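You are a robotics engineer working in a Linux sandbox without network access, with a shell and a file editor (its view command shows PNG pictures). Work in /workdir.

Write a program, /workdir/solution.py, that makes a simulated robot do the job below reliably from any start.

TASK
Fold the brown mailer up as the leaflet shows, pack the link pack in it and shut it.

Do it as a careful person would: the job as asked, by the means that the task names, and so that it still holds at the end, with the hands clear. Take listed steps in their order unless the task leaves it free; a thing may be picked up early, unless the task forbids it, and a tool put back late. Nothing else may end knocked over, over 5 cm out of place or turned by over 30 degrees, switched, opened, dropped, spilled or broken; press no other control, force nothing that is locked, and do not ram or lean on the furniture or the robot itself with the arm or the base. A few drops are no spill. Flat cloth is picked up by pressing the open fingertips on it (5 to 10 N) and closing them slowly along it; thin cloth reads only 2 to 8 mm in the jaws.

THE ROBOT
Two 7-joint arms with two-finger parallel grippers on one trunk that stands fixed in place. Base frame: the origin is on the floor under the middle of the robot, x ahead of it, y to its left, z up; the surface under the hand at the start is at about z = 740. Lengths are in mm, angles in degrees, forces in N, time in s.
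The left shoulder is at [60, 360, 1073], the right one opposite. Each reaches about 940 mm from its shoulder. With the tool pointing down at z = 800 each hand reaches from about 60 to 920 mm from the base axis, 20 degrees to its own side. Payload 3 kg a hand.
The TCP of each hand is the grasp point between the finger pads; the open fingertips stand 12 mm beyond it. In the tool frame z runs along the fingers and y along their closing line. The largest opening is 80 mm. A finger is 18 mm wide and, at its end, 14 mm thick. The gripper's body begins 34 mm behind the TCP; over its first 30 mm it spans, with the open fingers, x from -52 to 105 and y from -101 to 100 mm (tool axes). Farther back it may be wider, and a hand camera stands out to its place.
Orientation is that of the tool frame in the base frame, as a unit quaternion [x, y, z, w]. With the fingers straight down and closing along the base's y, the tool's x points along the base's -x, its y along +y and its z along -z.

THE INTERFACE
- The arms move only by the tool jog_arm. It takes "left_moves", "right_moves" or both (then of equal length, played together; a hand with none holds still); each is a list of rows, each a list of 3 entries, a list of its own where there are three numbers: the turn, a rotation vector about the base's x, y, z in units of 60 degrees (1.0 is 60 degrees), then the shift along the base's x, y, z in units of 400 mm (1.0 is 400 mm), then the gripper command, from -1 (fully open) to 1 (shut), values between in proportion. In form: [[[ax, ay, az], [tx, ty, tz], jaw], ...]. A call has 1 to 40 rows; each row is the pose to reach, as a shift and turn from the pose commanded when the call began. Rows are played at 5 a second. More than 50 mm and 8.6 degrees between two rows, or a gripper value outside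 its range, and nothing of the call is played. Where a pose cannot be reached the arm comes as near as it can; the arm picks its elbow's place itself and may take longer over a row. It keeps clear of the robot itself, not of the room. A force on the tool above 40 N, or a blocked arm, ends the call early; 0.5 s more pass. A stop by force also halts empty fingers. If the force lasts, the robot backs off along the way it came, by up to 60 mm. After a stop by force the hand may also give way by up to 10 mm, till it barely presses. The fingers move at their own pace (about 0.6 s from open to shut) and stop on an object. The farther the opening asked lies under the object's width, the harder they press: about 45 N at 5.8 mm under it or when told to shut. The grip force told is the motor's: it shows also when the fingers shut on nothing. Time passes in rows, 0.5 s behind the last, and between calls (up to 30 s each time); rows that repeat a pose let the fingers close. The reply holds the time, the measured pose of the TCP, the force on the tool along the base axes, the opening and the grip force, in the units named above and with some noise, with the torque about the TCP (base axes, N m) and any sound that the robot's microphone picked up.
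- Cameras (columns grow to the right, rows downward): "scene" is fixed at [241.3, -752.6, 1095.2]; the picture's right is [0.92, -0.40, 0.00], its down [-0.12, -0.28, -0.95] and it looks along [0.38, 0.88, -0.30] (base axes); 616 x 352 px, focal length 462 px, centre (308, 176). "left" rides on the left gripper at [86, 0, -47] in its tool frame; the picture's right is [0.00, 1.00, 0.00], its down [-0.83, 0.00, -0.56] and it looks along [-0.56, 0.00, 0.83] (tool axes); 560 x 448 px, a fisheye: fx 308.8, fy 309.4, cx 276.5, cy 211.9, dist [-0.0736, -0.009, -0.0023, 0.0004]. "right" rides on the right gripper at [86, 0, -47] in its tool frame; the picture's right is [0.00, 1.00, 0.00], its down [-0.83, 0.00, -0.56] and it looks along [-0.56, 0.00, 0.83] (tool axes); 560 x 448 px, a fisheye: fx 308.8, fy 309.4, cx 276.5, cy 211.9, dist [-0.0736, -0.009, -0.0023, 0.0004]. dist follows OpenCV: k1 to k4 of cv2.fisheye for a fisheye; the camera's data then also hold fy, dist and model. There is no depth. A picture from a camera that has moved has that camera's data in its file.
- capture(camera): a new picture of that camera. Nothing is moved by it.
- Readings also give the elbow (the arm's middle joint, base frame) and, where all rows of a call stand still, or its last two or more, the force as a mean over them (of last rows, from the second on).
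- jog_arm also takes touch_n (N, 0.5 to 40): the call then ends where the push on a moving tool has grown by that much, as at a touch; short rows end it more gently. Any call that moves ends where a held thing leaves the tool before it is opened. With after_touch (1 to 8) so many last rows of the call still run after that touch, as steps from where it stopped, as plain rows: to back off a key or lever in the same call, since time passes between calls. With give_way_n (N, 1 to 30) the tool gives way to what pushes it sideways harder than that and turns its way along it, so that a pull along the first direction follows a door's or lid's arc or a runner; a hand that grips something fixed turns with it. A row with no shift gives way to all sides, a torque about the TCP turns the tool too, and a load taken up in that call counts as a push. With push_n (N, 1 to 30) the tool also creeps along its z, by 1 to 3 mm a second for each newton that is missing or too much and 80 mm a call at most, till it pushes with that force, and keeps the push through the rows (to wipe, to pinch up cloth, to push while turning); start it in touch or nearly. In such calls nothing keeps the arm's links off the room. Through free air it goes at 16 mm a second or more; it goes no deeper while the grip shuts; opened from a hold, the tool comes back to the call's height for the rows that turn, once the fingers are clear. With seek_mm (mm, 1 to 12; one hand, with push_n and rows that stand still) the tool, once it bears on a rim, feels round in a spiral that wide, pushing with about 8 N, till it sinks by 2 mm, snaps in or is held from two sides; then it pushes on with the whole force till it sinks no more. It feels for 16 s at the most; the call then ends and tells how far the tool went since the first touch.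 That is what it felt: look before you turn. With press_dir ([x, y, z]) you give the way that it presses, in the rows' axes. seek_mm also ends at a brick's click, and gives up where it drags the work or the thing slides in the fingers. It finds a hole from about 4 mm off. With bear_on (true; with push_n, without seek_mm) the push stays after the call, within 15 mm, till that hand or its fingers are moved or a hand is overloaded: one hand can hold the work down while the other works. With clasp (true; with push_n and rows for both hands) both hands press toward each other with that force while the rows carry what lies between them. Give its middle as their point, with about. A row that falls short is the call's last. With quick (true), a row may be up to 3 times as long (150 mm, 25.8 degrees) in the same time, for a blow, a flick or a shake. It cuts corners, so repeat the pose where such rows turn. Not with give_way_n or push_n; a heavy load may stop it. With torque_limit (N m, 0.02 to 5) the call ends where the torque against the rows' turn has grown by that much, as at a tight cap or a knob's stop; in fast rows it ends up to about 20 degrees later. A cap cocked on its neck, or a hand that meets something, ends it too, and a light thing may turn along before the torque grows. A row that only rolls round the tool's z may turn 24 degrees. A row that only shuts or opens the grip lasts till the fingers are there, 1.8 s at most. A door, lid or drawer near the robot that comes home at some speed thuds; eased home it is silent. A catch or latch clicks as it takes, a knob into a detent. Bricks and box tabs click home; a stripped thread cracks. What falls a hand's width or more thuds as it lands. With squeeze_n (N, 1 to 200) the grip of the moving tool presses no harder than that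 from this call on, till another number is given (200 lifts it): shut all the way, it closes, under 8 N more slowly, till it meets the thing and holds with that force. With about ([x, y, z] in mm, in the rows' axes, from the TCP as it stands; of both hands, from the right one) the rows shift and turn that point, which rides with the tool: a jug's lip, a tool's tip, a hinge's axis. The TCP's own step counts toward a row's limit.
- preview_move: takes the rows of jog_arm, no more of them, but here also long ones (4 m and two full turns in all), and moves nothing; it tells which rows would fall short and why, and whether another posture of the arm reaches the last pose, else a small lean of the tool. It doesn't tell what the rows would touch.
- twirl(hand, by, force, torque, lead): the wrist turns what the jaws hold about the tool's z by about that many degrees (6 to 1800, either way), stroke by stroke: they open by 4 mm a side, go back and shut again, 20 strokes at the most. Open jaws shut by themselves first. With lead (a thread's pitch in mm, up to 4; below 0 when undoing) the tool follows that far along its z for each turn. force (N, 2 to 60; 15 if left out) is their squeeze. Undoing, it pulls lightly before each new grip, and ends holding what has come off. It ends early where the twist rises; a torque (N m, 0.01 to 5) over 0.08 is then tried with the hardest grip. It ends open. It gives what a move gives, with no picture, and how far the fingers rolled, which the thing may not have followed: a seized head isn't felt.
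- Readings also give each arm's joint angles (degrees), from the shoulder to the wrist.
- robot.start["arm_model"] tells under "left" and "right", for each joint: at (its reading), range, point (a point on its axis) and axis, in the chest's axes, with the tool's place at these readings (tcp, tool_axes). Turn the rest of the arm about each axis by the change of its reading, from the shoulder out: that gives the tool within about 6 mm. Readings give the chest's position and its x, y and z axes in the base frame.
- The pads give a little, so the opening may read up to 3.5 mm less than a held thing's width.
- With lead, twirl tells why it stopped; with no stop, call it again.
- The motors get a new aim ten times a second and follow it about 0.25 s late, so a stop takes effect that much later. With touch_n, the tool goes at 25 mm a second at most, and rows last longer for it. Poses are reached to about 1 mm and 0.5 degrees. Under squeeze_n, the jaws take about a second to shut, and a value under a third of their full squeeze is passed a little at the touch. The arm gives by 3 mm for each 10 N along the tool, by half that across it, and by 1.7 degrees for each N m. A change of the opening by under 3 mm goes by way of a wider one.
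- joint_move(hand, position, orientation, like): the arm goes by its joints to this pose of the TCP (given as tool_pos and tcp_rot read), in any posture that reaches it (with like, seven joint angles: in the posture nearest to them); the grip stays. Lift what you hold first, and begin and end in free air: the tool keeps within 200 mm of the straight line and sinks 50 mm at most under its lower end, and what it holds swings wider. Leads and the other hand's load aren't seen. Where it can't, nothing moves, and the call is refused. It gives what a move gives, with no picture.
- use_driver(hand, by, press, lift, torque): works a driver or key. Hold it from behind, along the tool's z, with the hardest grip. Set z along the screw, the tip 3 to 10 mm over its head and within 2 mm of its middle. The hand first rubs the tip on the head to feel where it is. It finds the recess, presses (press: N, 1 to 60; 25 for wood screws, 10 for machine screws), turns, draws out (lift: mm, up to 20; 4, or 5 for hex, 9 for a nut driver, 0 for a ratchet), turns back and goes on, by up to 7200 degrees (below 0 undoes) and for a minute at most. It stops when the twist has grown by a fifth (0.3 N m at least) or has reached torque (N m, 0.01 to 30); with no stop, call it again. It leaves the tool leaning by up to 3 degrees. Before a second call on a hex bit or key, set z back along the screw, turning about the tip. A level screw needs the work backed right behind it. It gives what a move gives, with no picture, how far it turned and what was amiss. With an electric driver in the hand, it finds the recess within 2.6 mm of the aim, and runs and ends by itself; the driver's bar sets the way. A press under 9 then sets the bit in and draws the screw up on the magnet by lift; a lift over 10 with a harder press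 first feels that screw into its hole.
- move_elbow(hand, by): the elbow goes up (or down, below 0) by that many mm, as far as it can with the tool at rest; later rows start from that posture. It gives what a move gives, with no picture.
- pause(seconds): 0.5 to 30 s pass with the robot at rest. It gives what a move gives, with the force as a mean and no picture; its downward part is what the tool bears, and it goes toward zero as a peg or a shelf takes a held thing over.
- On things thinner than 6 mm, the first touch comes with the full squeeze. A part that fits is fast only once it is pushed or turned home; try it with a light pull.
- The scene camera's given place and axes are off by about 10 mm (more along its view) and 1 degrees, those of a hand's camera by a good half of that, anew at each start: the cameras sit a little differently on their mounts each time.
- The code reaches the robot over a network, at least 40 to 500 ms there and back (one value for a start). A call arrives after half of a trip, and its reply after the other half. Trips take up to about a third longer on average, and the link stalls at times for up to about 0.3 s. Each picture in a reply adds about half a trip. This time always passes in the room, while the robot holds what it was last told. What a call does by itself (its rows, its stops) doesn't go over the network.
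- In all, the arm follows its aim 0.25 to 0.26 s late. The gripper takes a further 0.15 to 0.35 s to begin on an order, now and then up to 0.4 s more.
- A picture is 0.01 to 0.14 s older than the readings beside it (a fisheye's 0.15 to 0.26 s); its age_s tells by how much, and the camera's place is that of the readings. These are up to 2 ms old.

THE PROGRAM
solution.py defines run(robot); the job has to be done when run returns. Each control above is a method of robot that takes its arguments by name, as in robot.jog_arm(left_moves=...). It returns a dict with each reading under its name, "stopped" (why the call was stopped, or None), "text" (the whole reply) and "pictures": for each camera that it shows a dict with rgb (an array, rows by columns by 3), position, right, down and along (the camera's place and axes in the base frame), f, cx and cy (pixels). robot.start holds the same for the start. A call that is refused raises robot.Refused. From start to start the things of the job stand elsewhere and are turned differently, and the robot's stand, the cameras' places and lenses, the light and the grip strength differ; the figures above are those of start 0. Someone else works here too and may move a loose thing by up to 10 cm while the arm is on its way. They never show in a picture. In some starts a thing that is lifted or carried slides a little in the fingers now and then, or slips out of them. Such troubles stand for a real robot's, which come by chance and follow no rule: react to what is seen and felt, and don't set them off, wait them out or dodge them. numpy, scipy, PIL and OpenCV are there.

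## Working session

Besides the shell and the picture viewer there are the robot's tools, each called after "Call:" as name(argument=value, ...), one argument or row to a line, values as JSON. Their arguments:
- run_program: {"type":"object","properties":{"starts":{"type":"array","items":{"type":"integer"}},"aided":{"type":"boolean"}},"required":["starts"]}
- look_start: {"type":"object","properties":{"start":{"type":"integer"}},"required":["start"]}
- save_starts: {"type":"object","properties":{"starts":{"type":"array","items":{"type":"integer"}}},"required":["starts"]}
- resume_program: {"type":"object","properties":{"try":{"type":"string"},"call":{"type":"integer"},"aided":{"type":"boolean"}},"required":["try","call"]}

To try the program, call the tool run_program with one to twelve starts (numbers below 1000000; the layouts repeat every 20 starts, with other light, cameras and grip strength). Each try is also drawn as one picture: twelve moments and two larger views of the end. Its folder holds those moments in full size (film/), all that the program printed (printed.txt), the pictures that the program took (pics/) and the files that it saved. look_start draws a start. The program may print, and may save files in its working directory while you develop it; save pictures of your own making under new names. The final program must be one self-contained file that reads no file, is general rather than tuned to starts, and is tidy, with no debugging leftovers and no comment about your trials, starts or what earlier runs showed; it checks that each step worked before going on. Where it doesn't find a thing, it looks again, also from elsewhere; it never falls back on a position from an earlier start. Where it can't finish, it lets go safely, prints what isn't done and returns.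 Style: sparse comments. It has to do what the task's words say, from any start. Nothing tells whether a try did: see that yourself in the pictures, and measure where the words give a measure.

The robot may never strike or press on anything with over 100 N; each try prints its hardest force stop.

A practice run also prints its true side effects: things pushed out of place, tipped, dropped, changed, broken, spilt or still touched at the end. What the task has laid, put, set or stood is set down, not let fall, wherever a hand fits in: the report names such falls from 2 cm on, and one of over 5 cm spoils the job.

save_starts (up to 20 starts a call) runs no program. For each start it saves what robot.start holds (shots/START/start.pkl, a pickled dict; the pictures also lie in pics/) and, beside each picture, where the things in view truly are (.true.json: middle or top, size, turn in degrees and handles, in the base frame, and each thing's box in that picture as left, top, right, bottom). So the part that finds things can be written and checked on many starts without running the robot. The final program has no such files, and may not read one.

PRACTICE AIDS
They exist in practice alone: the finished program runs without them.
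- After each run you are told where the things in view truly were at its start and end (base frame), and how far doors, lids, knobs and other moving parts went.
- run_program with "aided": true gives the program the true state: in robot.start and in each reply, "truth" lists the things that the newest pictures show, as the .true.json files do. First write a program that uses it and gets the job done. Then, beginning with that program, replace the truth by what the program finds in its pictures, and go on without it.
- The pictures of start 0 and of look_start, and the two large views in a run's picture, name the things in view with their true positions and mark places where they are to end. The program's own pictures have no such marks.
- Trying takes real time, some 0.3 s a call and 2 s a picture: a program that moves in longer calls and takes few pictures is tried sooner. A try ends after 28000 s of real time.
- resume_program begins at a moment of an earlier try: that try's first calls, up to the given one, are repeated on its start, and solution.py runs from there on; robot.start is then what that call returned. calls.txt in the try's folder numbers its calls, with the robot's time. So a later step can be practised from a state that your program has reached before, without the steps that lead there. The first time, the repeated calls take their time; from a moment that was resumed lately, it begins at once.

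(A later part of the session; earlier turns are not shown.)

```bash
cd /workdir; ls; ls dev
```

```text
__pycache__
clr
dev
lg
mk
mont
pics
runs
shots
solution.py
start0
view
bl.py
cam.py
chk.py
core.py
dbg.py
e1.py
e10.py
e11.py
e12.py
e13.py
e14.py
e15.py
e2.py
e3.py
e4.py
e5.py
e6.py
e7.py
e8.py
e9.py
handview.py
lay.py
lib0.py
model.py
ov0.png
ov1.png
overview.py
s1.py
s2.py
s3.py
t.png
t2.png
```

```bash
cd /workdir; cat dev/core.py dev/dbg.py
```

```text
import re
import numpy as np
import cv2
from collections import namedtuple
from scipy.spatial.transform import Rotation as Rot

TABLE = 740.0
TIP = 12.3
SIDE = {'left': 1, 'right': -1}
HOME = {'left': [6, -27, -2, 154, -1, 53, 6], 'right': [6, -27, -2, 154, -1, 53, 6]}
OTHER = {'left': 'right', 'right': 'left'}

# az: heading of the hand's camera side; lean: fingers point that way; cant: tilt along the closing line
Pose = namedtuple('Pose', 'p az lean cant w')


class Trouble(Exception):
    pass


def vec(*a):
    return np.array(a, float)


def sin(a):
    return np.sin(np.radians(a))


def cos(a):
    return np.cos(np.radians(a))


def wrap(a):
    return (a + 180) % 360 - 180


def turn(az, lean=0, cant=0):
    return Rot.from_euler('ZYX', [az, -lean, 180 + cant], degrees=True)


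def span(a, b, step):
    return np.linspace(a, b, int(abs(b - a) / step + 0.999) + 1)


def mix(a, b, k):
    return Pose(*(u + (v - u) * k for u, v in zip(a[:4], b)), b.w)


def about(q, point, axis, angle):
    """The pose q turned about a line."""
    R = Rot.from_rotvec(axis * angle, degrees=True)
    az, lean, cant = (R * turn(*q[1:4])).as_euler('ZYX', degrees=True)
    return Pose(point + R.apply(q.p - point), q.az + wrap(az - q.az), -lean, wrap(cant - 180), q.w)


def reach(h, p):
    return p[:2] - vec(60, 360 * SIDE[h])


def twist(h, q):
    """About how far the last wrist joint stands from the middle of its range."""
    x, y = reach(h, q.p)
    return q.az - np.degrees(np.arctan2(y, x)) - 180 + 50 * SIDE[h]


def wound(h, q):
    return twist(h, q) - 360 * round(twist(h, q) / 360)


def strain(h, q):
    return abs(wound(h, q)) * (1 - np.clip(q.lean, -30, 45) / 90)


class Frame:
    """Axes of the blank: x along its creased front, y toward the lid, z above the table."""

    def __init__(self, x, y, yaw):
        self.c, self.yaw, self.R = vec(x, y, TABLE), yaw, Rot.from_euler('z', yaw, degrees=True)

    def at(self, *p):
        return self.c + self.R.apply(vec(*p))

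    def dir(self, *d):
        return self.R.apply(vec(*d))

    def local(self, p):
        return self.R.inv().apply(p - self.c)

    def pose(self, p, az, lean=0, cant=0, w=0, off=(0, 0, TIP)):
        """The pose that puts the tool's point off at p."""
        az += self.yaw
        return Pose(self.at(*p) - turn(az, lean, cant).apply(off), az, lean, cant, w)


class Arms:
    def __init__(self, robot):
        self.robot, self.r, self.cmd = robot, robot.start, {}
        for h in SIDE:
            self.sync(h)

    def place(self, h):
        return vec(*self.r[h + '_tool_pos'])

    def point(self, h, off=(0, 0, TIP)):
        return self.place(h) + Rot.from_quat(self.r[h + '_tcp_rot']).apply(off)

    def force(self, h):
        return vec(*self.r[h + '_ft_force'])

    def width(self, h):
        return self.r[h + '_grip_width']

    def sync(self, h):
        az, lean, cant = Rot.from_quat(self.r[h + '_tcp_rot']).as_euler('ZYX', degrees=True)
        old = self.cmd.get(h)
        near = old.az if old else 180
        w = old.w if old else 0 if self.r[h + '_grasp_force'] > 5 else self.width(h)
        self.cmd[h] = Pose(self.place(h), near + wrap(az - near), -lean, wrap(cant - 180), w)

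    def call(self, name, **kw):
        self.r = getattr(self.robot, name)(**kw)
        return self.r

    def path(self, h, way, step=30, swing=7):
        out, a = [], self.cmd[h]
        for b in way:
            b = b._replace(az=a.az + wrap(b.az - a.az))
            angle = np.linalg.norm(vec(*b[1:4]) - a[1:4])
            n = max(1, int(max(np.linalg.norm(b.p - a.p) / step, angle / swing) + 0.999))
            out += [mix(a, b, k / n) for k in range(1, n + 1)]
            a = b
        return out

    def rows(self, h, path):
        a = self.cmd[h]
        back, last, out = turn(*a[1:4]).inv(), np.zeros(3), []
        for b in path:
            v = (turn(*b[1:4]) * back).as_rotvec(degrees=True)
            last = min(v, v * (1 - 360 / max(np.linalg.norm(v), 1e-6)), key=lambda u: np.linalg.norm(u - last))
            out.append([(last / 60).tolist(), ((b.p - a.p) / 400).tolist(), float(np.clip(1 - b.w / 40, -1, 1))])
        return out

    def play(self, paths, **kw):
        """Plays the paths together; returns why they were stopped, if they were."""
        n, i = max(map(len, paths.values())), 0
        paths = {h: P + P[-1:] * (n - len(P)) for h, P in paths.items()}
        while i < n:
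            stopped = self.call('jog_arm', **{h + '_moves': self.rows(h, P[i:i + 40]) for h, P in paths.items()}, **kw)['stopped']
            for h, P in paths.items():
                self.cmd[h] = P[i:i + 40][-1]
                if stopped:
                    self.sync(h)
            if stopped and 'left the tool' not in stopped:
                return stopped
            i += int(re.search(r'row (\d+)', stopped).group(1)) if stopped else 40

    def go(self, h, *way, step=30, swing=7, **kw):
        return self.play({h: self.path(h, way, step, swing)}, **kw)

    def shift(self, h, d, **kw):
        return self.go(h, self.cmd[h]._replace(p=self.cmd[h].p + d), **kw)

    def grip(self, h, w, **kw):
        return self.play({h: [self.cmd[h]._replace(w=w)]}, **kw)

    def stay(self, h, n=3, **kw):
        return self.play({h: [self.cmd[h]] * n}, **kw)

    def route(self, h, goal, height, az=None):
        """Up, across with the wrist unwound, and down to the goal."""
        a = self.cmd[h]
        if az is None:
            az = goal.az + wound(h, goal) - twist(h, goal)
        u, v = [q._replace(p=vec(q.p[0], q.p[1], max(q.p[2], TABLE + height))) for q in (a, goal._replace(az=az))]
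        return [mix(u, v, k) for k in (0, 0.25, 0.5, 0.75, 1)] + [goal._replace(az=az)]

    def can(self, ways):
        """Whether the arms reach these ways, taken one after the other."""
        rows, before, n = {}, 0, sum(map(len, ways.values()))
        for h, way in ways.items():
            rows[h + '_moves'] = self.rows(h, ([self.cmd[h]] * before + way + way[-1:] * n)[:n])
            before += len(way)
        try:
            return 'fall short' not in self.robot.preview_move(**rows)['text']
        except self.robot.Refused:
            return False

    def rise(self, h, height):
        a = self.cmd[h]
        if a.p[2] < TABLE + height - 1:
            self.go(h, a._replace(p=a.p + vec(0, 0, min(15, TABLE + height - a.p[2]))), a._replace(p=vec(*a.p[:2], TABLE + height)), step=40)
        self.sync(h)

    def travel(self, h, goal, height=130, az=None):
        self.rise(h, height)
        if self.go(h, *self.route(h, goal, height, az), step=40, swing=8):
            raise Trouble('the %s arm was stopped on its way' % h)
        self.sync(h)
        if np.linalg.norm(self.place(h) - goal.p) > 6:
            raise Trouble('the %s arm does not reach' % h)

    def park(self, h, height=130):
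        self.rise(h, height)
        a, home = self.cmd[h], vec(430, 330 * SIDE[h], TABLE + 280)
        self.shift(h, (home - a.p) / 2, step=40)
        self.call('joint_move', hand=h, position=home.tolist(), orientation=[0, 1, 0, 0], like=HOME[h])
        self.cmd[h] = Pose(home, 180, 0, 0, a.w)
        self.sync(h)

    def bear(self, h, force):
        self.shift(h, vec(0, 0, -15), touch_n=3, step=2)
        self.stay(h, 5, push_n=force, bear_on=True, press_dir=[0, 0, -1])
        self.sync(h)
import pickle
LOG=open('log.txt','w'); HIST=[]
def log(*a):
    LOG.write(' '.join(str(np.round(x,1).tolist()) if isinstance(x,np.ndarray) else (f'{x:.1f}' if isinstance(x,float) else str(x)) for x in a)+'\n'); LOG.flush()
def keep(r,tag):
    HIST.append({**(HIST[-1] if HIST else {}),**{k:v for k,v in r.items() if k not in('pictures','text')},'tag':tag}); pickle.dump(HIST,open('hist.pkl','wb'))
class Spy:
    Refused=Exception
    def __init__(s,robot): s.robot=robot; s.start=robot.start; s.Refused=robot.Refused; keep(s.start,'start'); s.note(s.start)
    def note(s,r):
        for t in r.get('truth') or []: TRUTH[t['name'].replace('brown mailer ','')]=t
    def __getattr__(s,name):
        def f(**kw):
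            r=getattr(s.robot,name)(**kw)
            keep({**(r if name!='preview_move' else {}),'kw':kw},name); s.note(r)
            if r.get('stopped') and 'changed by as much' not in r['stopped']: log('  STOP',len(HIST)-1,r['stopped'][:130])
            for l in r['text'].split('\n'):
                if name!='capture' and not l.startswith(('time','left','right','chest','truth','taken','stop','every row')): log('  text',len(HIST)-1,l[:200])
            return r
        return f
TRUTH={}
def angles(): return ' '.join(f"{''.join(w[0] for w in k.split()) if 'wing' not in k else k[0]+'W'}={v['now']:.0f}" for k,v in sorted(TRUTH.items()) if 'now' in v and abs(v['now'])>1.4)
def show(A,tag,B=None,*hs):
    m=TRUTH.get('brown mailer',{}); o=[]
    for h in hs: o+=[h[0],B.local(A.point(h)).round(1),'err',B.R.inv().apply(A.place(h)-A.cmd[h].p),'F',B.R.inv().apply(A.force(h)),'w',A.width(h)]
    log(len(HIST)-1,tag,*o,'|',angles(),'|',m.get('centre'),m.get('yaw'),m.get('tilt'))
def true_frame():
    m=TRUTH['brown mailer']; return Frame(m['centre'][0],m['centre'][1],m['yaw'])
```

```bash
cd /workdir; cat dev/s1.py dev/s2.py dev/s3.py dev/e15.py
```

```text
def wall_point(a, r, s=-1):
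    """y and z of a point on the outside of the front (s=-1) or back wall, raised by a."""
    return s * (51.5 + r * cos(a) + 1.5 * sin(a)), 1.5 + r * sin(a) - 1.5 * cos(a)


def front_poses(B, x, k):
    """Holder, lifter and pusher for the front wall; k is 1 with the lifter's camera over the blank."""
    edge, lean = (9 * k, 0, TIP), 42 if k > 0 else -20
    hold = B.pose((-x, 22, 10), -90, 42, w=80, off=(-9, 0, TIP))

    def lift(y, z):
        return B.pose((x, y, z), 90 * k, -k, off=edge)

    def push(a):
        if a < 90 - abs(lean):
            return B.pose((x, *wall_point(a, 48)), 90 * k, lean, off=(9 * k, 0, TIP - 13))
        return B.pose((x, *wall_point(a, 35)), 90 * k, lean, off=edge)
    return hold, lift, push


def prise(A, h, inward, radius, force, angle):
    """Presses the fingertip against the edge of a flat panel and takes the edge up by friction."""
    A.shift(h, inward * 10, step=1.5)
    for _ in range(6):
        A.stay(h)
        missing = force + A.force(h) @ inward; log('   N',force-missing,A.force(h),angles())
        if missing < 2:
            break
        A.shift(h, inward * min(missing / 2.2, 5), step=1.5)
    else:
        raise Trouble('the edge gives no hold')
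    q, give = A.cmd[h], force / 2.1
    A.go(h, *[q._replace(p=q.p + inward * (radius - give) * (1 - cos(a)) + vec(0, 0, (radius - 0.6 * give) * sin(a)))
              for a in span(0, angle, 2)])


def raise_front(A, B):
    plans = []
    for h in SIDE:
        for x in (25, -25):
            for k in (1, -1):
                hold, lift, push = front_poses(B, x, k)
                apart = (lift(-100, 0).p - hold.p)[1] * SIDE[h]
                worst = max(strain(h, lift(-100, 0)), strain(h, push(140)), strain(OTHER[h], hold), 100)
                plans.append((worst - apart, h, x, k))
    for _, h, x, k in sorted(plans):
        g, (hold, lift, push) = OTHER[h], front_poses(B, x, k)
        way = A.route(h, lift(-125, 40), 130)
        way += [q._replace(az=way[-1].az) for q in (lift(-100, 0), lift(-70, 40), push(30), push(90), push(150))]
        ok = A.can({g: A.route(g, hold, 130), h: way})
        log('plan', round(_), h, x, k, ok)
        if ok:
            break
    else:
        raise Trouble('the front wall is out of reach')
    A.travel(g, hold)
    A.travel(h, lift(-125, 40))
    A.go(h, lift(-105, 2))
    A.shift(h, vec(0, 0, -5), touch_n=1.5, step=0.3); show(A,'table',B,h)
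    A.bear(g, 29); show(A,'hold',B,g)
    prise(A, h, B.dir(0, 1, 0), 48, 21, 55)
    show(A,'lifted',B,h,g)
    A.shift(h, B.dir(0, -35, 0), step=6)
    start = push(25)
    A.go(h, start._replace(p=start.p + B.dir(0, -15, 0)), start, *map(push, span(30, 120, 5))); show(A,'120',B,h)
    A.go(h, *map(push, span(123, 152, 3))); A.stay(h); show(A,'over',B,h)
    A.go(h, *map(push, span(140, 70, 10)))
    A.park(h)
    A.park(g); show(A,'front done')


def pinch_pose(B, x, az, w=0, tilt=11, lean=0):
    """Fingers astride the front wall, which leans out by tilt."""
    return about(B.pose((x, -51.5, 22 - lean / 5), az, lean, w=w), B.at(0, -51.5, 1.5), B.dir(1, 0, 0), tilt)


def between(B, stations):
    frames, last = [B], vec(*B.c[:2], B.yaw)
    for s in stations:
        s = vec(s[0], s[1], last[2] + wrap(s[2] - last[2]))
        n = int(max(np.linalg.norm((s - last)[:2]) / 20, abs(s[2] - last[2]) / 5)) + 1
        frames += [Frame(*(last + (s - last) * i / n)) for i in range(1, n + 1)]
        last = s
    return frames


def carry(A, B, stations, h, x=0, azs=(180, 0), lean=0):
    """Takes the blank by its front wall and slides it through the stations (x, y, yaw)."""
    frames, plans = between(B, stations), []
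    for az in azs:
        way = [pinch_pose(F, x, az, lean=lean) for F in frames]
        mid = way[len(way) // 2]
        way = [q._replace(az=q.az + wound(h, mid) - twist(h, mid)) for q in way]
        plans.append((max(abs(twist(h, q)) for q in way) - 0.2 * az, way))
    way = min(plans, key=lambda p: p[0])[1]
    first = way[0]._replace(w=36)
    A.travel(h, first._replace(p=first.p + turn(*first[1:4]).apply([0, 0, -45])), 130, first.az)
    A.go(h, first, step=15)
    A.grip(h, 0, squeeze_n=40); show(A,'pinch',B,h)
    A.go(h, *way); show(A,'carried',frames[-1],h)
    return frames[-1]


def let_go(A, h, w=36, back=45):
    A.grip(h, w)
    A.shift(h, turn(*A.cmd[h][1:4]).apply([0, 0, -back]), step=15)
def raise_back(A, B):
    """The left hand has the front wall; the lid lies to the right."""
    edge = (9, 0, TIP)

    def under(a, r, lean):
        y, z = wall_point(a, r, 1)
        off = 9 * abs(sin(a + lean))
        return B.pose((0, y + off * sin(a), z - off * cos(a)), -90, lean)
    low = A.cmd['left']
    high = about(low, B.at(0, -51.5, 0), B.dir(1, 0, 0), 25)
    high = high._replace(p=high.p + vec(0, 0, 50))
    A.travel('right', B.pose((0, 275, 16), -90, 50, off=edge))
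    A.go('left', high, step=5, swing=3); A.stay('left'); A.robot.capture(camera='scene'); show(A,'tilted',B,'left'); log(TRUTH['tuck flap']['centre'])
    A.go('right', B.pose((0, 234, 16), -90, 50, off=edge), step=10)
    A.go('left', low, step=5, swing=3); show(A,'lowered',B,'left','right')
    let_go(A, 'left'); show(A,'free',B,'left','right'); log(TRUTH['tuck flap']['centre'])
    A.travel('left', B.pose((0, -15, 20), -90, w=60), 90)
    A.shift('left', vec(0, 0, -8))
    A.bear('left', 20); show(A,'hold',B,'left','right')
    A.go('right', *[under(a, 180, 50) for a in (15, 25, 35, 42)], step=10); show(A,1,B,'right')
    A.go('right', under(25, 180, 55), under(14, 178, 58), under(14, 150, 58), step=10); show(A,'u',B,'right')
    A.go('right', *[under(a, 150 + a / 20, 58) for a in span(20, 66, 10)], step=10); show(A,2,B,'right')
    A.go('right', under(45, 152, 62), under(28, 150, 66), under(28, 114, 70), step=10); show(A,'u',B,'right')
    A.travel('left', B.pose((164, 0, 10), 0, -13, w=56), 90)
    A.bear('left', 28); show(A,'hold',B,'left','right')
    for a, r, L in ((40, 114, 70), (55, 114, 70), (70, 114, 70), (85, 114, 70), (100, 114, 70), (110, 100, 70), (118, 70, 65), (124, 42, 60), (135, 39, 55), (142, 39, 50), (148, 39, 50), (153, 39, 50)):
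        A.go('right', under(a, r, L), step=10); A.stay('right'); show(A,a,B,'right')
    A.go('right', under(120, 45, 60), under(105, 110, 70), under(70, 120, 70), step=15)
    A.shift('right', B.dir(0, 60, 0))
    A.park('right')
    A.park('left'); show(A,'back done')
def side_of(B, h):
    return 1 if B.dir(1, 0, 0)[1] * SIDE[h] > 0 else -1


def ear_pose(B, s, t, x, u, w=32):
    """The inner pad lies u inside the wall that carries the ear."""
    return B.pose((s * x, t * (57 - u + w / 2), 34), 90 + 90 * s, 68, w=w)


def fold_ears(A, B, h):
    """The inner finger goes round each ear and squeezes it against its wall."""
    s = side_of(B, h)
    A.travel(h, ear_pose(B, s, 1, 150, -36), 100)
    for t, give in ((1, 7), (-1, 0)):
        A.go(h, ear_pose(B, s, t, 150, -36), ear_pose(B, s, t, 110, -36), step=15)
        for x, u in ((108, -8), (103, 12), (92, 22), (83, 26), (80, 20 - give), (66, 20 - give)):
            A.go(h, ear_pose(B, s, t, x, u), step=5); show(A,'ear',B,h)
        A.grip(h, 9); A.stay(h); show(A,'squeezed',B,h)
        A.grip(h, 32)
        A.go(h, ear_pose(B, s, t, 80, 20 - give), ear_pose(B, s, t, 150, 15), step=15); show(A,'out',B,h)


def flap_pose(B, s, a, r, lean, y=-25):
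    off = 1.5 + 9 * abs(sin(a + lean))
    return B.pose((s * (83.3 + r * cos(a) + off * sin(a)), y, 1.5 + r * sin(a) - off * cos(a)), 90 + 90 * s, lean)


def astride(B, s, x, z, cant, w=48):
    """The outer pad's tip lies at x, z."""
    return B.pose((s * x, 0, z), -90, 0, -s * cant, w, off=(0, -s * w / 2, TIP))


def roll_side(A, B, h):
    g, s = OTHER[h], side_of(B, h)
    low = A.cmd[g]
    high = about(low, B.at(0, -51.5, 0), B.dir(1, 0, 0), 14)
    az, edge = 90 + 90 * s, (9, 0, TIP)
    A.travel(h, B.pose((s * 215, -25, 16), az, 50, off=edge), 40)
    A.go(g, high._replace(p=high.p + vec(0, 0, 30)), step=5, swing=3); show(A,'tilted',B,g)
    A.go(h, B.pose((s * 174, -25, 16), az, 50, off=edge), step=10)
    A.go(g, low._replace(p=low.p - vec(0, 0, 3)), step=5, swing=3); show(A,'lowered',B,g,h)
    for a, r in ((20, 90), (35, 85), (50, 70), (65, 50), (80, 42), (88, 42)):
        A.go(h, flap_pose(B, s, a, r, 50), step=8); A.stay(h); show(A,a,B,h,g)
    A.go(h, flap_pose(B, s, 45, 55, 50), flap_pose(B, s, 15, 120, 50), step=12); show(A,'left',B,h)
    A.go(h, astride(B, s, 230, 60, 34), step=15)
    A.sync(h)
    for x, z in ((190, 52), (150, 62), (115, 60), (95, 44), (86, 26)):
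        A.go(h, astride(B, s, x, z, 34), step=6); show(A,'roll',B,h,g)
    let_go(A, g)
    A.park(g, 100); show(A,'free',B,h)
    for z, cant in ((25, 26), (24, 18), (23, 10), (21, 3), (14, 0)):
        A.go(h, astride(B, s, 86, z, cant), step=3, swing=3); show(A,'roll',B,h)
    for w in (36, 26, 20, 15, 10, 5):
        A.grip(h, w); A.stay(h); show(A,'shut',B,h); log(A.r[h+'_grasp_force'])
    let_go(A, h, 40, 60); show(A,'done',B,h)
def run(robot):
    A=Arms(Spy(robot)); A.robot.capture(camera='scene'); B=true_frame()
    B=carry(A,B,[(B.c[0],-60,-90)],'left',-48,(180,),-25)
    fold_ears(A,B,'right'); A.robot.capture(camera='scene'); show(A,'end')
    roll_side(A,true_frame(),'right'); A.robot.capture(camera='scene'); A.robot.capture(camera='right')
```

```bash
cd /workdir; ls runs; sed -n 78,90p runs/032_start16/calls.txt | cut -c1-200; grep -n "back done" runs/032_start16/log.txt; cat dev/chk.py; cat dev/model.py
```

```text
002_start1
003_start1
004_start19
005_start19
006_start19
007_start5
008_start5
009_start5
010_start5
011_start5
012_start5
013_start5
014_start19
015_start16
016_start16
017_start16
018_start16
019_start16
020_start16
021_start16
022_start16
023_start16
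024_start0
024_start16
025_start0
026_start0
026_start16
027_start16
028_start16
029_start16
030_start16
031_start16
032_start16
78 158.4 s jog_arm
79 159.6 s jog_arm
80 161.0 s jog_arm
81 163.5 s joint_move
82 165.0 s jog_arm
83 167.0 s jog_arm
84 170.0 s joint_move
85 170.3 s capture
86 177.5 s jog_arm
87 178.9 s jog_arm
88 180.2 s jog_arm
89 185.0 s jog_arm
90 189.5 s jog_arm
27:58 back done | bw=81 fw=77 lfe=-2 rfe=-2 | [469.0, -87.0, 742.0] -180.0 0
import sys; sys.path.insert(0,'/workdir/dev')
from model import *
def load(*names):
    G={}
    for n in ('core',)+names: exec(open(f'/workdir/dev/{n}.py').read(),G)
    return G
Q={'left':[6,-27,-2,154,-1,53,6],'right':[6,-27,-2,154,-1,53,6]}
def put(S,G,h,q,reset=False):
    R=G['turn'](*q[1:4])
    if reset:
        Q[h]=G['HOME'][h]; az=q.az+G['wound'](h,q)-G['twist'](h,q); p0=np.array([430,330*G['SIDE'][h],1020.])
        for k in np.linspace(0,1,12): Q[h],e=ik(h,p0+(q.p-p0)*k,G['turn'](180+(az-180)*k,q.lean*k,q.cant*k),Q[h])
    Q[h],e=ik(h,q.p,R,Q[h]); S.hand(h,q.p,R,q.w,Q[h]); return e
def report(S,tag,lim=15):
    print(tag,[(d,a,b) for d,a,b in S.dists('L','R',lim+15)[:2]],[(d,a,b[2:]) for d,a,b in S.dists(('L','R'),('c','t'),lim/2) if a[2]!='f'][:4])
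"""Offline geometric model (mm, table top z=740): two arms + blank. Kinematics and distances only."""
import numpy as np, mujoco, pickle, cv2
from scipy.spatial.transform import Rotation as Rot
from scipy.spatial import ConvexHull
AM=pickle.load(open('/workdir/shots/0/start.pkl','rb'))['arm_model']
CH=np.array([0,0,1073.1])
def fk(h,q):
    m=AM[h]; R=np.eye(3); t=np.zeros(3); ax=[];pt=[];T=[]
    for a,p,q0,qi in zip(m['axis'],m['point'],m['at'],q):
        a=np.array(a)/np.linalg.norm(a);p=np.array(p)
        ax.append(R@a);pt.append(R@p+t+CH)
        r=Rot.from_rotvec(a*np.radians(qi-q0)).as_matrix()
        t=t+R@(p-r@p); R=R@r; T.append((R,t+CH))
    return R@np.array(m['tcp'])+t+CH,Rot.from_matrix(R@np.array(m['tool_axes']).T),np.array(ax),np.array(pt),T
def ik(h,p,R,q,it=60):
    q=np.array(q,float); lo,hi=np.array(AM[h]['range']).T; mid=(lo+hi)/2; half=(hi-lo)/2
    for _ in range(it):
        pp,RR,ax,pt,_=fk(h,q)
        e=np.r_[(p-pp)/300,(R*RR.inv()).as_rotvec()]
        n=np.linalg.norm(e)
        if n<1e-4: break
        if n>0.2: e*=0.2/n
        J=np.vstack([np.cross(ax,pp-pt).T/300,ax.T]); W=np.diag(1/(1+20*np.abs((q-mid)/half)**12))
        q=np.clip(q+np.degrees(W@J.T@np.linalg.solve(J@W@J.T+1e-4*np.eye(6),e)),lo,hi)
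    return q,n
def prism(poly): return np.array([(x,y,z) for x,y in poly for z in(-1.5,1.5)],float)
def mir(P,s): return [(s*x,y) for x,y in P]
def rect(a,b,c,d): return [(a,c),(b,c),(b,d),(a,d)]
PAN={'base':(None,None,None,rect(-83.3,83.3,-51.5,51.5)),
 'front wall':('base',(0,-51.5),(-1,0),rect(-80,80,-99.5,-51.5)),
 'back wall':('base',(0,51.5),(1,0),rect(-80,80,51.5,99.4)),
 'lid':('back wall',(0,99.4),(1,0),rect(-72,72,99.4,199)),
 'tuck flap':('lid',(0,199),(1,0),[(-67,199),(67,199),(67,221),(64,231),(57,238),(47,241),(-47,241),(-57,238),(-64,231),(-67,221)])}
for n,s in(('left',-1),('right',1)):
    E=[(80,54.3),(123,54.3),(127,58),(127,81),(103,95),(80,97)]
    PAN[n+' back ear']=('back wall',(s*80,76),(0,-s),mir(E,s))
    PAN[n+' front ear']=('front wall',(s*80,-76),(0,-s),[(x,-y) for x,y in mir(E,s)])
    PAN[n+' outer wall']=('base',(s*83.3,0),(0,-s),mir(rect(83.3,131.3,-53,53),s))
    PAN[n+' wall top']=(n+' outer wall',(s*131.3,0),(0,-s),mir(rect(131.3,138.1,-49,49),s))
    PAN[n+' inner wall']=(n+' wall top',(s*138.1,0),(0,-s),mir([(138.1,-49),(184,-46),(184,46),(138.1,49)],s))
    PAN[n+' lid wing']=('lid',(s*72,148),(0,-s),mir([(72,102),(80,104),(92,113),(103,128),(111,143),(111,179),(72,191)],s))
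def box(x0,x1,y0,y1,z0,z1): return np.array([(x,y,z) for x in(x0,x1) for y in(y0,y1) for z in(z0,z1)],float)
def cyl(a,b,r,r2=None):
    a,b=np.array(a,float),np.array(b,float); d=(b-a)/np.linalg.norm(b-a); u=np.cross(d,[.3,.5,.81]); u/=np.linalg.norm(u); v=np.cross(d,u)
    t=np.linspace(0,2*np.pi,14)[:-1]; c=np.outer(np.cos(t),u)+np.outer(np.sin(t),v)
    return np.vstack([a+c*r,b+c*(r2 or r)])
HAND={'body':np.vstack([box(-19,19,-96,95,-34,-35),box(-22,22,-102,101,-44,-45),box(-27,27,-100,98,-90,-100),box(-15,15,-100,100,-110,-122),cyl((0,0,-92),(0,0,-107),32)]),
 'bbox':box(-52,-24,-19,19,-78,-43),
 'cam':Rot.from_euler('y',-34,degrees=True).apply(box(-11,11,-12,12,-22,0))+(86,0,-47),
 'stalk':cyl((92,0,-62),(30,0,-100),7),
 'l7':cyl((0,0,-107),(0,0,-160),45),
 'bulge':np.vstack([box(10,50,-40,-20,-158,-112),box(45,70,-75,-50,-145,-115)])}
FING=np.vstack([box(-9,9,0,14,-5,12.3),box(-10.5,10.5,0,26,-40,-28)])
def link_shapes(h):
    m=AM[h]; P=np.array(m['point']); A=np.array(m['axis']); tcp=np.array(m['tcp']); up=-np.array(m['tool_axes'][2])
    f=P[4]-P[3]; f/=np.linalg.norm(f); s=A[5]
    return {'l6a':(5,cyl(tcp+up*160,tcp+up*262,48)),'l6b':(5,cyl(P[5]-s*50,P[5]+s*30,50)),
      'l5':(4,np.vstack([cyl(P[5]+s*25,P[5]+s*115,52,42),cyl(P[4]-f*200+s*10,P[4]-f*190+s*10,55)])),
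      'l4':(3,cyl(P[3],P[4]-f*200,65,58)),'el':(3,cyl(P[3]-A[3]*85,P[3]+A[3]*85,60)),'up':(2,cyl(P[0],P[2],62))}
LS={h:link_shapes(h) for h in AM}
SH={}
for n,v in PAN.items(): SH['c:'+n]=prism(v[3])
SH['c:pack']=box(-47.5,47.5,-26,26,-15,15)
SH['t:table']=box(300,1000,-600,600,700,740)
for h in AM:
    for n,v in HAND.items(): SH[h[0].upper()+':'+n]=v
    SH[h[0].upper()+':f+']=FING; SH[h[0].upper()+':f-']=FING*(1,-1,1)
    for n,(i,v) in LS[h].items(): SH[h[0].upper()+':'+n]=v
NAMES=list(SH); IDX={n:i for i,n in enumerate(NAMES)}
xml='<mujoco><asset>'+''.join(f'<mesh name="m{i}" vertex="{" ".join(map(str,(SH[n]/1000).ravel()))}"/>' for i,n in enumerate(NAMES))+'</asset><worldbody>'+''.join(f'<body mocap="true"><geom type="mesh" mesh="m{i}"/></body>' for i in range(len(NAMES)))+'</worldbody></mujoco>'
M=mujoco.MjModel.from_xml_string(xml); D=mujoco.MjData(M)
FACES={n:ConvexHull(v) for n,v in SH.items()}
def card_T(ang,R0=np.eye(3),t0=np.array([0,0,741.5])):
    T={'base':(R0,t0)}
    for n,(par,pv,ax,_) in PAN.items():
        if par:
            r=Rot.from_rotvec(np.array([*ax,0])*np.radians(ang.get(n,0))).as_matrix(); p=np.array([*pv,0.]); R,t=T[par]
            T[n]=(R@r,t+R@(p-r@p))
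    return T
def expand(a):
    K={'fw':['front wall'],'bw':['back wall'],'lid':['lid'],'tf':['tuck flap']}
    for k,n in dict(fe='front ear',be='back ear',ow='outer wall',wt='wall top',iw='inner wall',W='lid wing').items():
        K['l'+k]=['left '+n];K['r'+k]=['right '+n];K[k]=['left '+n,'right '+n]
    return {n:v for k,v in a.items() for n in K.get(k,[k])}
def exact(A,B):
    from scipy.optimize import nnls
    c=A.mean(0); X=np.c_[(A-c).T,-(B-c).T]; W=1e4
    E=np.zeros((2,X.shape[1])); E[0,:len(A)]=W; E[1,len(A):]=W
    x=nnls(np.vstack([X,E]),np.r_[0,0,0,W,W],maxiter=2000)[0]
    return float(np.linalg.norm(X@x))
class Scene:
    def __init__(s): s.T={'t:table':(np.eye(3),np.zeros(3))}
    def card(s,ang,c=(470,0),yaw=90,R=None,z=741.5):
        for n,v in card_T(expand(ang),Rot.from_euler('z',yaw,degrees=True).as_matrix() if R is None else R,np.array([c[0],c[1],z])).items(): s.T['c:'+n]=v
    def pack(s,p,R): s.T['c:pack']=(R.as_matrix(),np.array(p,float))
    def hand(s,h,p,R,w,q=None):
        k=h[0].upper()+':'; R=R.as_matrix()
        for n in HAND: s.T[k+n]=(R,p)
        s.T[k+'f+']=(R,p+R[:,1]*w/2); s.T[k+'f-']=(R,p-R[:,1]*w/2)
        for n in LS[h]: s.T.pop(k+n,None)
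        if q is not None:
            T=fk(h,q)[4]
            for n,(i,v) in LS[h].items(): s.T[k+n]=T[i]
    def dists(s,A,B,lim=20):
        for n,(R,t) in s.T.items():
            i=IDX[n]; D.mocap_pos[i]=t/1000; mujoco.mju_mat2Quat(D.mocap_quat[i],np.ascontiguousarray(R).ravel())
        mujoco.mj_kinematics(M,D); out=[]
        for a in s.T:
            if a.startswith(A):
                for b in s.T:
                    if b.startswith(B):
                        i,j=IDX[a],IDX[b]
                        if np.linalg.norm(D.geom_xpos[i]-D.geom_xpos[j])>M.geom_rbound[i]+M.geom_rbound[j]+lim/1000: continue
                        d=mujoco.mj_geomDistance(M,D,i,j,lim/1000,None)*1000
                        if abs(d)<1e-6: d=exact(SH[a]@s.T[a][0].T+s.T[a][1],SH[b]@s.T[b][0].T+s.T[b][1])
                        if d<lim-1e-6: out.append((round(d,1),a,b))
        return sorted(out)
    def draw(s,az,el,c=(470,0,800),scale=1.3,W=480,H=400,text=''):
        a,e=np.radians([az,el]); v=np.array([np.cos(a)*np.cos(e),np.sin(a)*np.cos(e),np.sin(e)]); r=np.array([-np.sin(a),np.cos(a),0]); u=np.cross(v,r)
        im=np.full((H,W,3),235,np.uint8); Z=np.full((H,W),-1e9); ID=np.zeros((H,W),int); L=v*0.7+u*0.6+r*0.35
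        for n,(R,t) in s.T.items():
            P=SH[n]@R.T+t-c; S=np.c_[W/2+P@r*scale,H/2-P@u*scale,P@v]; hull=FACES[n]
            col=np.array({'c':(90,160,210),'t':(170,120,80),'L':(190,235,190),'R':(200,200,250)}[n[0]] if n!='c:pack' else (170,50,130),float)*(0.5 if n[2:] in('cam','bbox','stalk') else 0.75 if n[2:] in('f+','f-') else 1)
            for f,eq in zip(hull.simplices,hull.equations):
                nn=R@eq[:3]
                if nn@v<1e-3: continue
                q=S[f]; x0,y0=np.maximum(q[:,:2].min(0).astype(int),0); x1,y1=np.minimum(q[:,:2].max(0).astype(int)+2,(W,H))
                if x0>=x1 or y0>=y1: continue
                m=np.zeros((y1-y0,x1-x0),np.uint8); cv2.fillConvexPoly(m,np.round((q[:,:2]-(x0,y0))*16).astype(np.int32),1,8,4)
                X,Y=np.meshgrid(np.arange(x0,x1),np.arange(y0,y1)); z=np.clip(q[0,2]-((X-q[0,0])*(nn@r)-(Y-q[0,1])*(nn@u))/scale/(nn@v),q[:,2].min(),q[:,2].max())
                k=(m>0)&(z>Z[y0:y1,x0:x1]); Z[y0:y1,x0:x1][k]=z[k]; im[y0:y1,x0:x1][k]=col*(0.55+0.45*np.clip(nn@L,0,1)); ID[y0:y1,x0:x1][k]=IDX[n]+1
        e=(ID!=np.roll(ID,1,0))|(ID!=np.roll(ID,1,1)); im[e]//=2
        cv2.putText(im,text,(3,13),0,.45,(0,0,200),1); return im
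def grid(ims,cols,path='/workdir/dev/t.png'):
    ims=list(ims)
    while len(ims)%cols: ims.append(ims[0]*0)
    cv2.imwrite(path,np.vstack([np.hstack(ims[i:i+cols]) for i in range(0,len(ims),cols)]))
def from_hist(r,ang=None):
    S=Scene(); T={t['name'].replace('brown mailer ',''):t for t in r.get('truth',[])}; ang={} if ang is None else ang
    ang.update({k:v['now'] for k,v in T.items() if 'now' in v})
    if 'brown mailer' in T:
        m=T['brown mailer']; R=None
        if m['tilt']>1:
            K=[k for k in T if k in PAN and 'pivot' in T[k]]; C=card_T(ang,t0=np.zeros(3))
            A=np.array([C[k][0]@np.array([*PAN[k][2],0.]) for k in K]); Bv=np.array([T[k]['axis'] for k in K]); R=Rot.align_vectors(Bv,A)[0].as_matrix()
        S.card(ang,m['centre'],m['yaw'],R,max(741.5,m['centre'][2]))
    if 'link pack' in T: S.pack(T['link pack']['centre'],Rot.from_euler('z',T['link pack']['yaw'],degrees=True))
    for h in AM: S.hand(h,np.array(r[h+'_tool_pos']),Rot.from_quat(r[h+'_tcp_rot']),r[h+'_grip_width'],r[h+'_joint angles'])
    return S
```

View /workdir/start0/pics/000_scene.png

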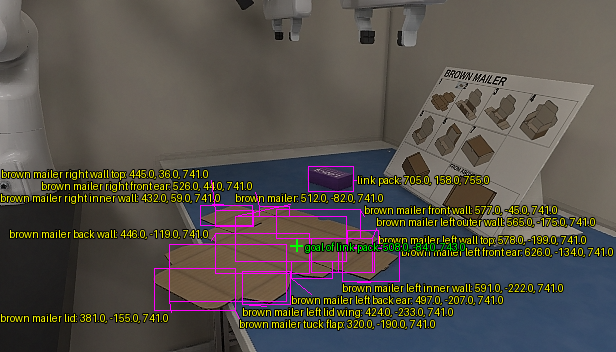

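Call:
resume_program(
  try="032_start16",
  call=84,
  aided=true,
)

```text
start 16: the program ran to its end; ended at 303 s after 79 calls; force stops 1, the hardest at 40 N; side effects: mailer right inner is still touched; picture: runs/033_start16/film.png
truly, at the start (base frame, mm): brown mailer middle [464.0, -106.0, 741.0], turned -148.0 degrees; link pack middle [446.0, 184.0, 755.0], turned -1.0 degrees; brown mailer inside top [466.0, -109.0, 743.0], turned -148.0 degrees; brown mailer right lid wing middle [468.0, -281.0, 741.0], turned to 0.0 degrees (shut 90.0, open 0.0); brown mailer tuck flap middle [580.0, -293.0, 741.0], turned to -0.0 degrees (shut 90.0, open 0.0); brown mailer lid middle [543.0, -233.0, 741.0], turned to -0.0 degrees (shut 90.0, open 0.0); brown mailer right back ear middle [416.0, -222.0, 741.0], turned to 0.0 degrees (shut 90.0, open 0.0); brown mailer back wall middle [504.0, -170.0, 741.0], turned to -0.0 degrees (shut 90.0, open 0.0); brown mailer left lid wing middle [619.0, -187.0, 741.0], turned to 0.0 degrees (shut 90.0, open 0.0); brown mailer right outer wall middle [373.0, -162.0, 741.0], turned to -0.0 degrees (shut 90.0, open 0.0); brown mailer right wall top middle [350.0, -177.0, 741.0], turned to -0.0 degrees (shut 90.0, open 0.0); brown mailer left back ear middle [590.0, -115.0, 741.0], turned to 0.0 degrees (shut 90.0, open 0.0); brown mailer right inner wall middle [327.0, -191.0, 741.0], turned to 0.0 degrees (shut 90.0, open 0.0); brown mailer left front ear middle [512.0, 11.0, 741.0], turned to -0.0 degrees (shut 90.0, open 0.0); brown mailer left outer wall middle [556.0, -49.0, 741.0], turned to -0.0 degrees (shut 90.0, open 0.0); brown mailer right front ear middle [339.0, -96.0, 741.0], turned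 to -0.0 degrees (shut 90.0, open 0.0)
truly, at the end (base frame, mm): brown mailer middle [470.0, -10.0, 755.0], turned -91.0 degrees; link pack middle [444.0, 201.0, 755.0], turned 4.0 degrees; brown mailer inside top [474.0, -10.0, 757.0], turned -91.0 degrees; brown mailer right inner wall middle [468.0, -131.0, 827.0], turned to -63.8 degrees (shut 90.0, open 0.0); brown mailer right wall top middle [469.0, -111.0, 812.0], turned to 25.2 degrees (shut 90.0, open 0.0); brown mailer right outer wall middle [468.0, -102.0, 786.0], turned to 62.9 degrees (shut 90.0, open 0.0); brown mailer right back ear middle [508.0, -86.0, 791.0], turned to 95.1 degrees (shut 90.0, open 0.0); brown mailer right front ear middle [434.0, -85.0, 791.0], turned to 93.7 degrees (shut 90.0, open 0.0); brown mailer right lid wing middle [558.0, -92.0, 854.0], turned to 0.1 degrees (shut 90.0, open 0.0); brown mailer back wall middle [531.0, -10.0, 777.0], turned to 68.3 degrees (shut 90.0, open 0.0); brown mailer front wall middle [413.0, -7.0, 779.0], turned to 76.9 degrees (shut 90.0, open 0.0); brown mailer lid middle [560.0, -3.0, 844.0], turned to -0.5 degrees (shut 90.0, open 0.0); brown mailer tuck flap middle [592.0, 2.0, 906.0], turned to -15.2 degrees (shut 90.0, open 0.0); brown mailer left lid wing middle [562.0, 85.0, 836.0], turned to 0.1 degrees (shut 90.0, open 0.0); brown mailer left back ear middle [532.0, 92.0, 765.0], turned to -1.0 degrees (shut 90.0, open 0.0); brown mailer left front ear middle [415.0, 94.0, 768.0], turned to -2.4 degrees (shut 90.0, open 0.0)
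truly, parts that move: brown mailer right lid wing turns from 90 (shut) to 0 (open) degrees: 0 at the start, 0 to 0.1 on the way, 0.1 at the end; brown mailer tuck flap turns from 90 (shut) to 0 (open) degrees: -0 at the start, -15.2 to 3.1 on the way, -15.2 at the end; brown mailer lid turns from 90 (shut) to 0 (open) degrees: -0 at the start, -1 to 12.4 on the way, -0.5 at the end; brown mailer right back ear turns from 90 (shut) to 0 (open) degrees: 0 at the start, -2.9 to 172 on the way, 95.1 at the end; brown mailer back wall turns from 90 (shut) to 0 (open) degrees: -0 at the start, -0 to 136.9 on the way, 68.3 at the end; brown mailer left lid wing turns from 90 (shut) to 0 (open) degrees: 0 at the start, 0 to 0.1 on the way, 0.1 at the end; brown mailer right outer wall turns from 90 (shut) to 0 (open) degrees: -0 at the start, -8.7 to 100.7 on the way, 62.9 at the end; brown mailer right wall top turns from 90 (shut) to 0 (open) degrees: -0 at the start, -18.7 to 46.5 on the way, 25.2 at the end
```

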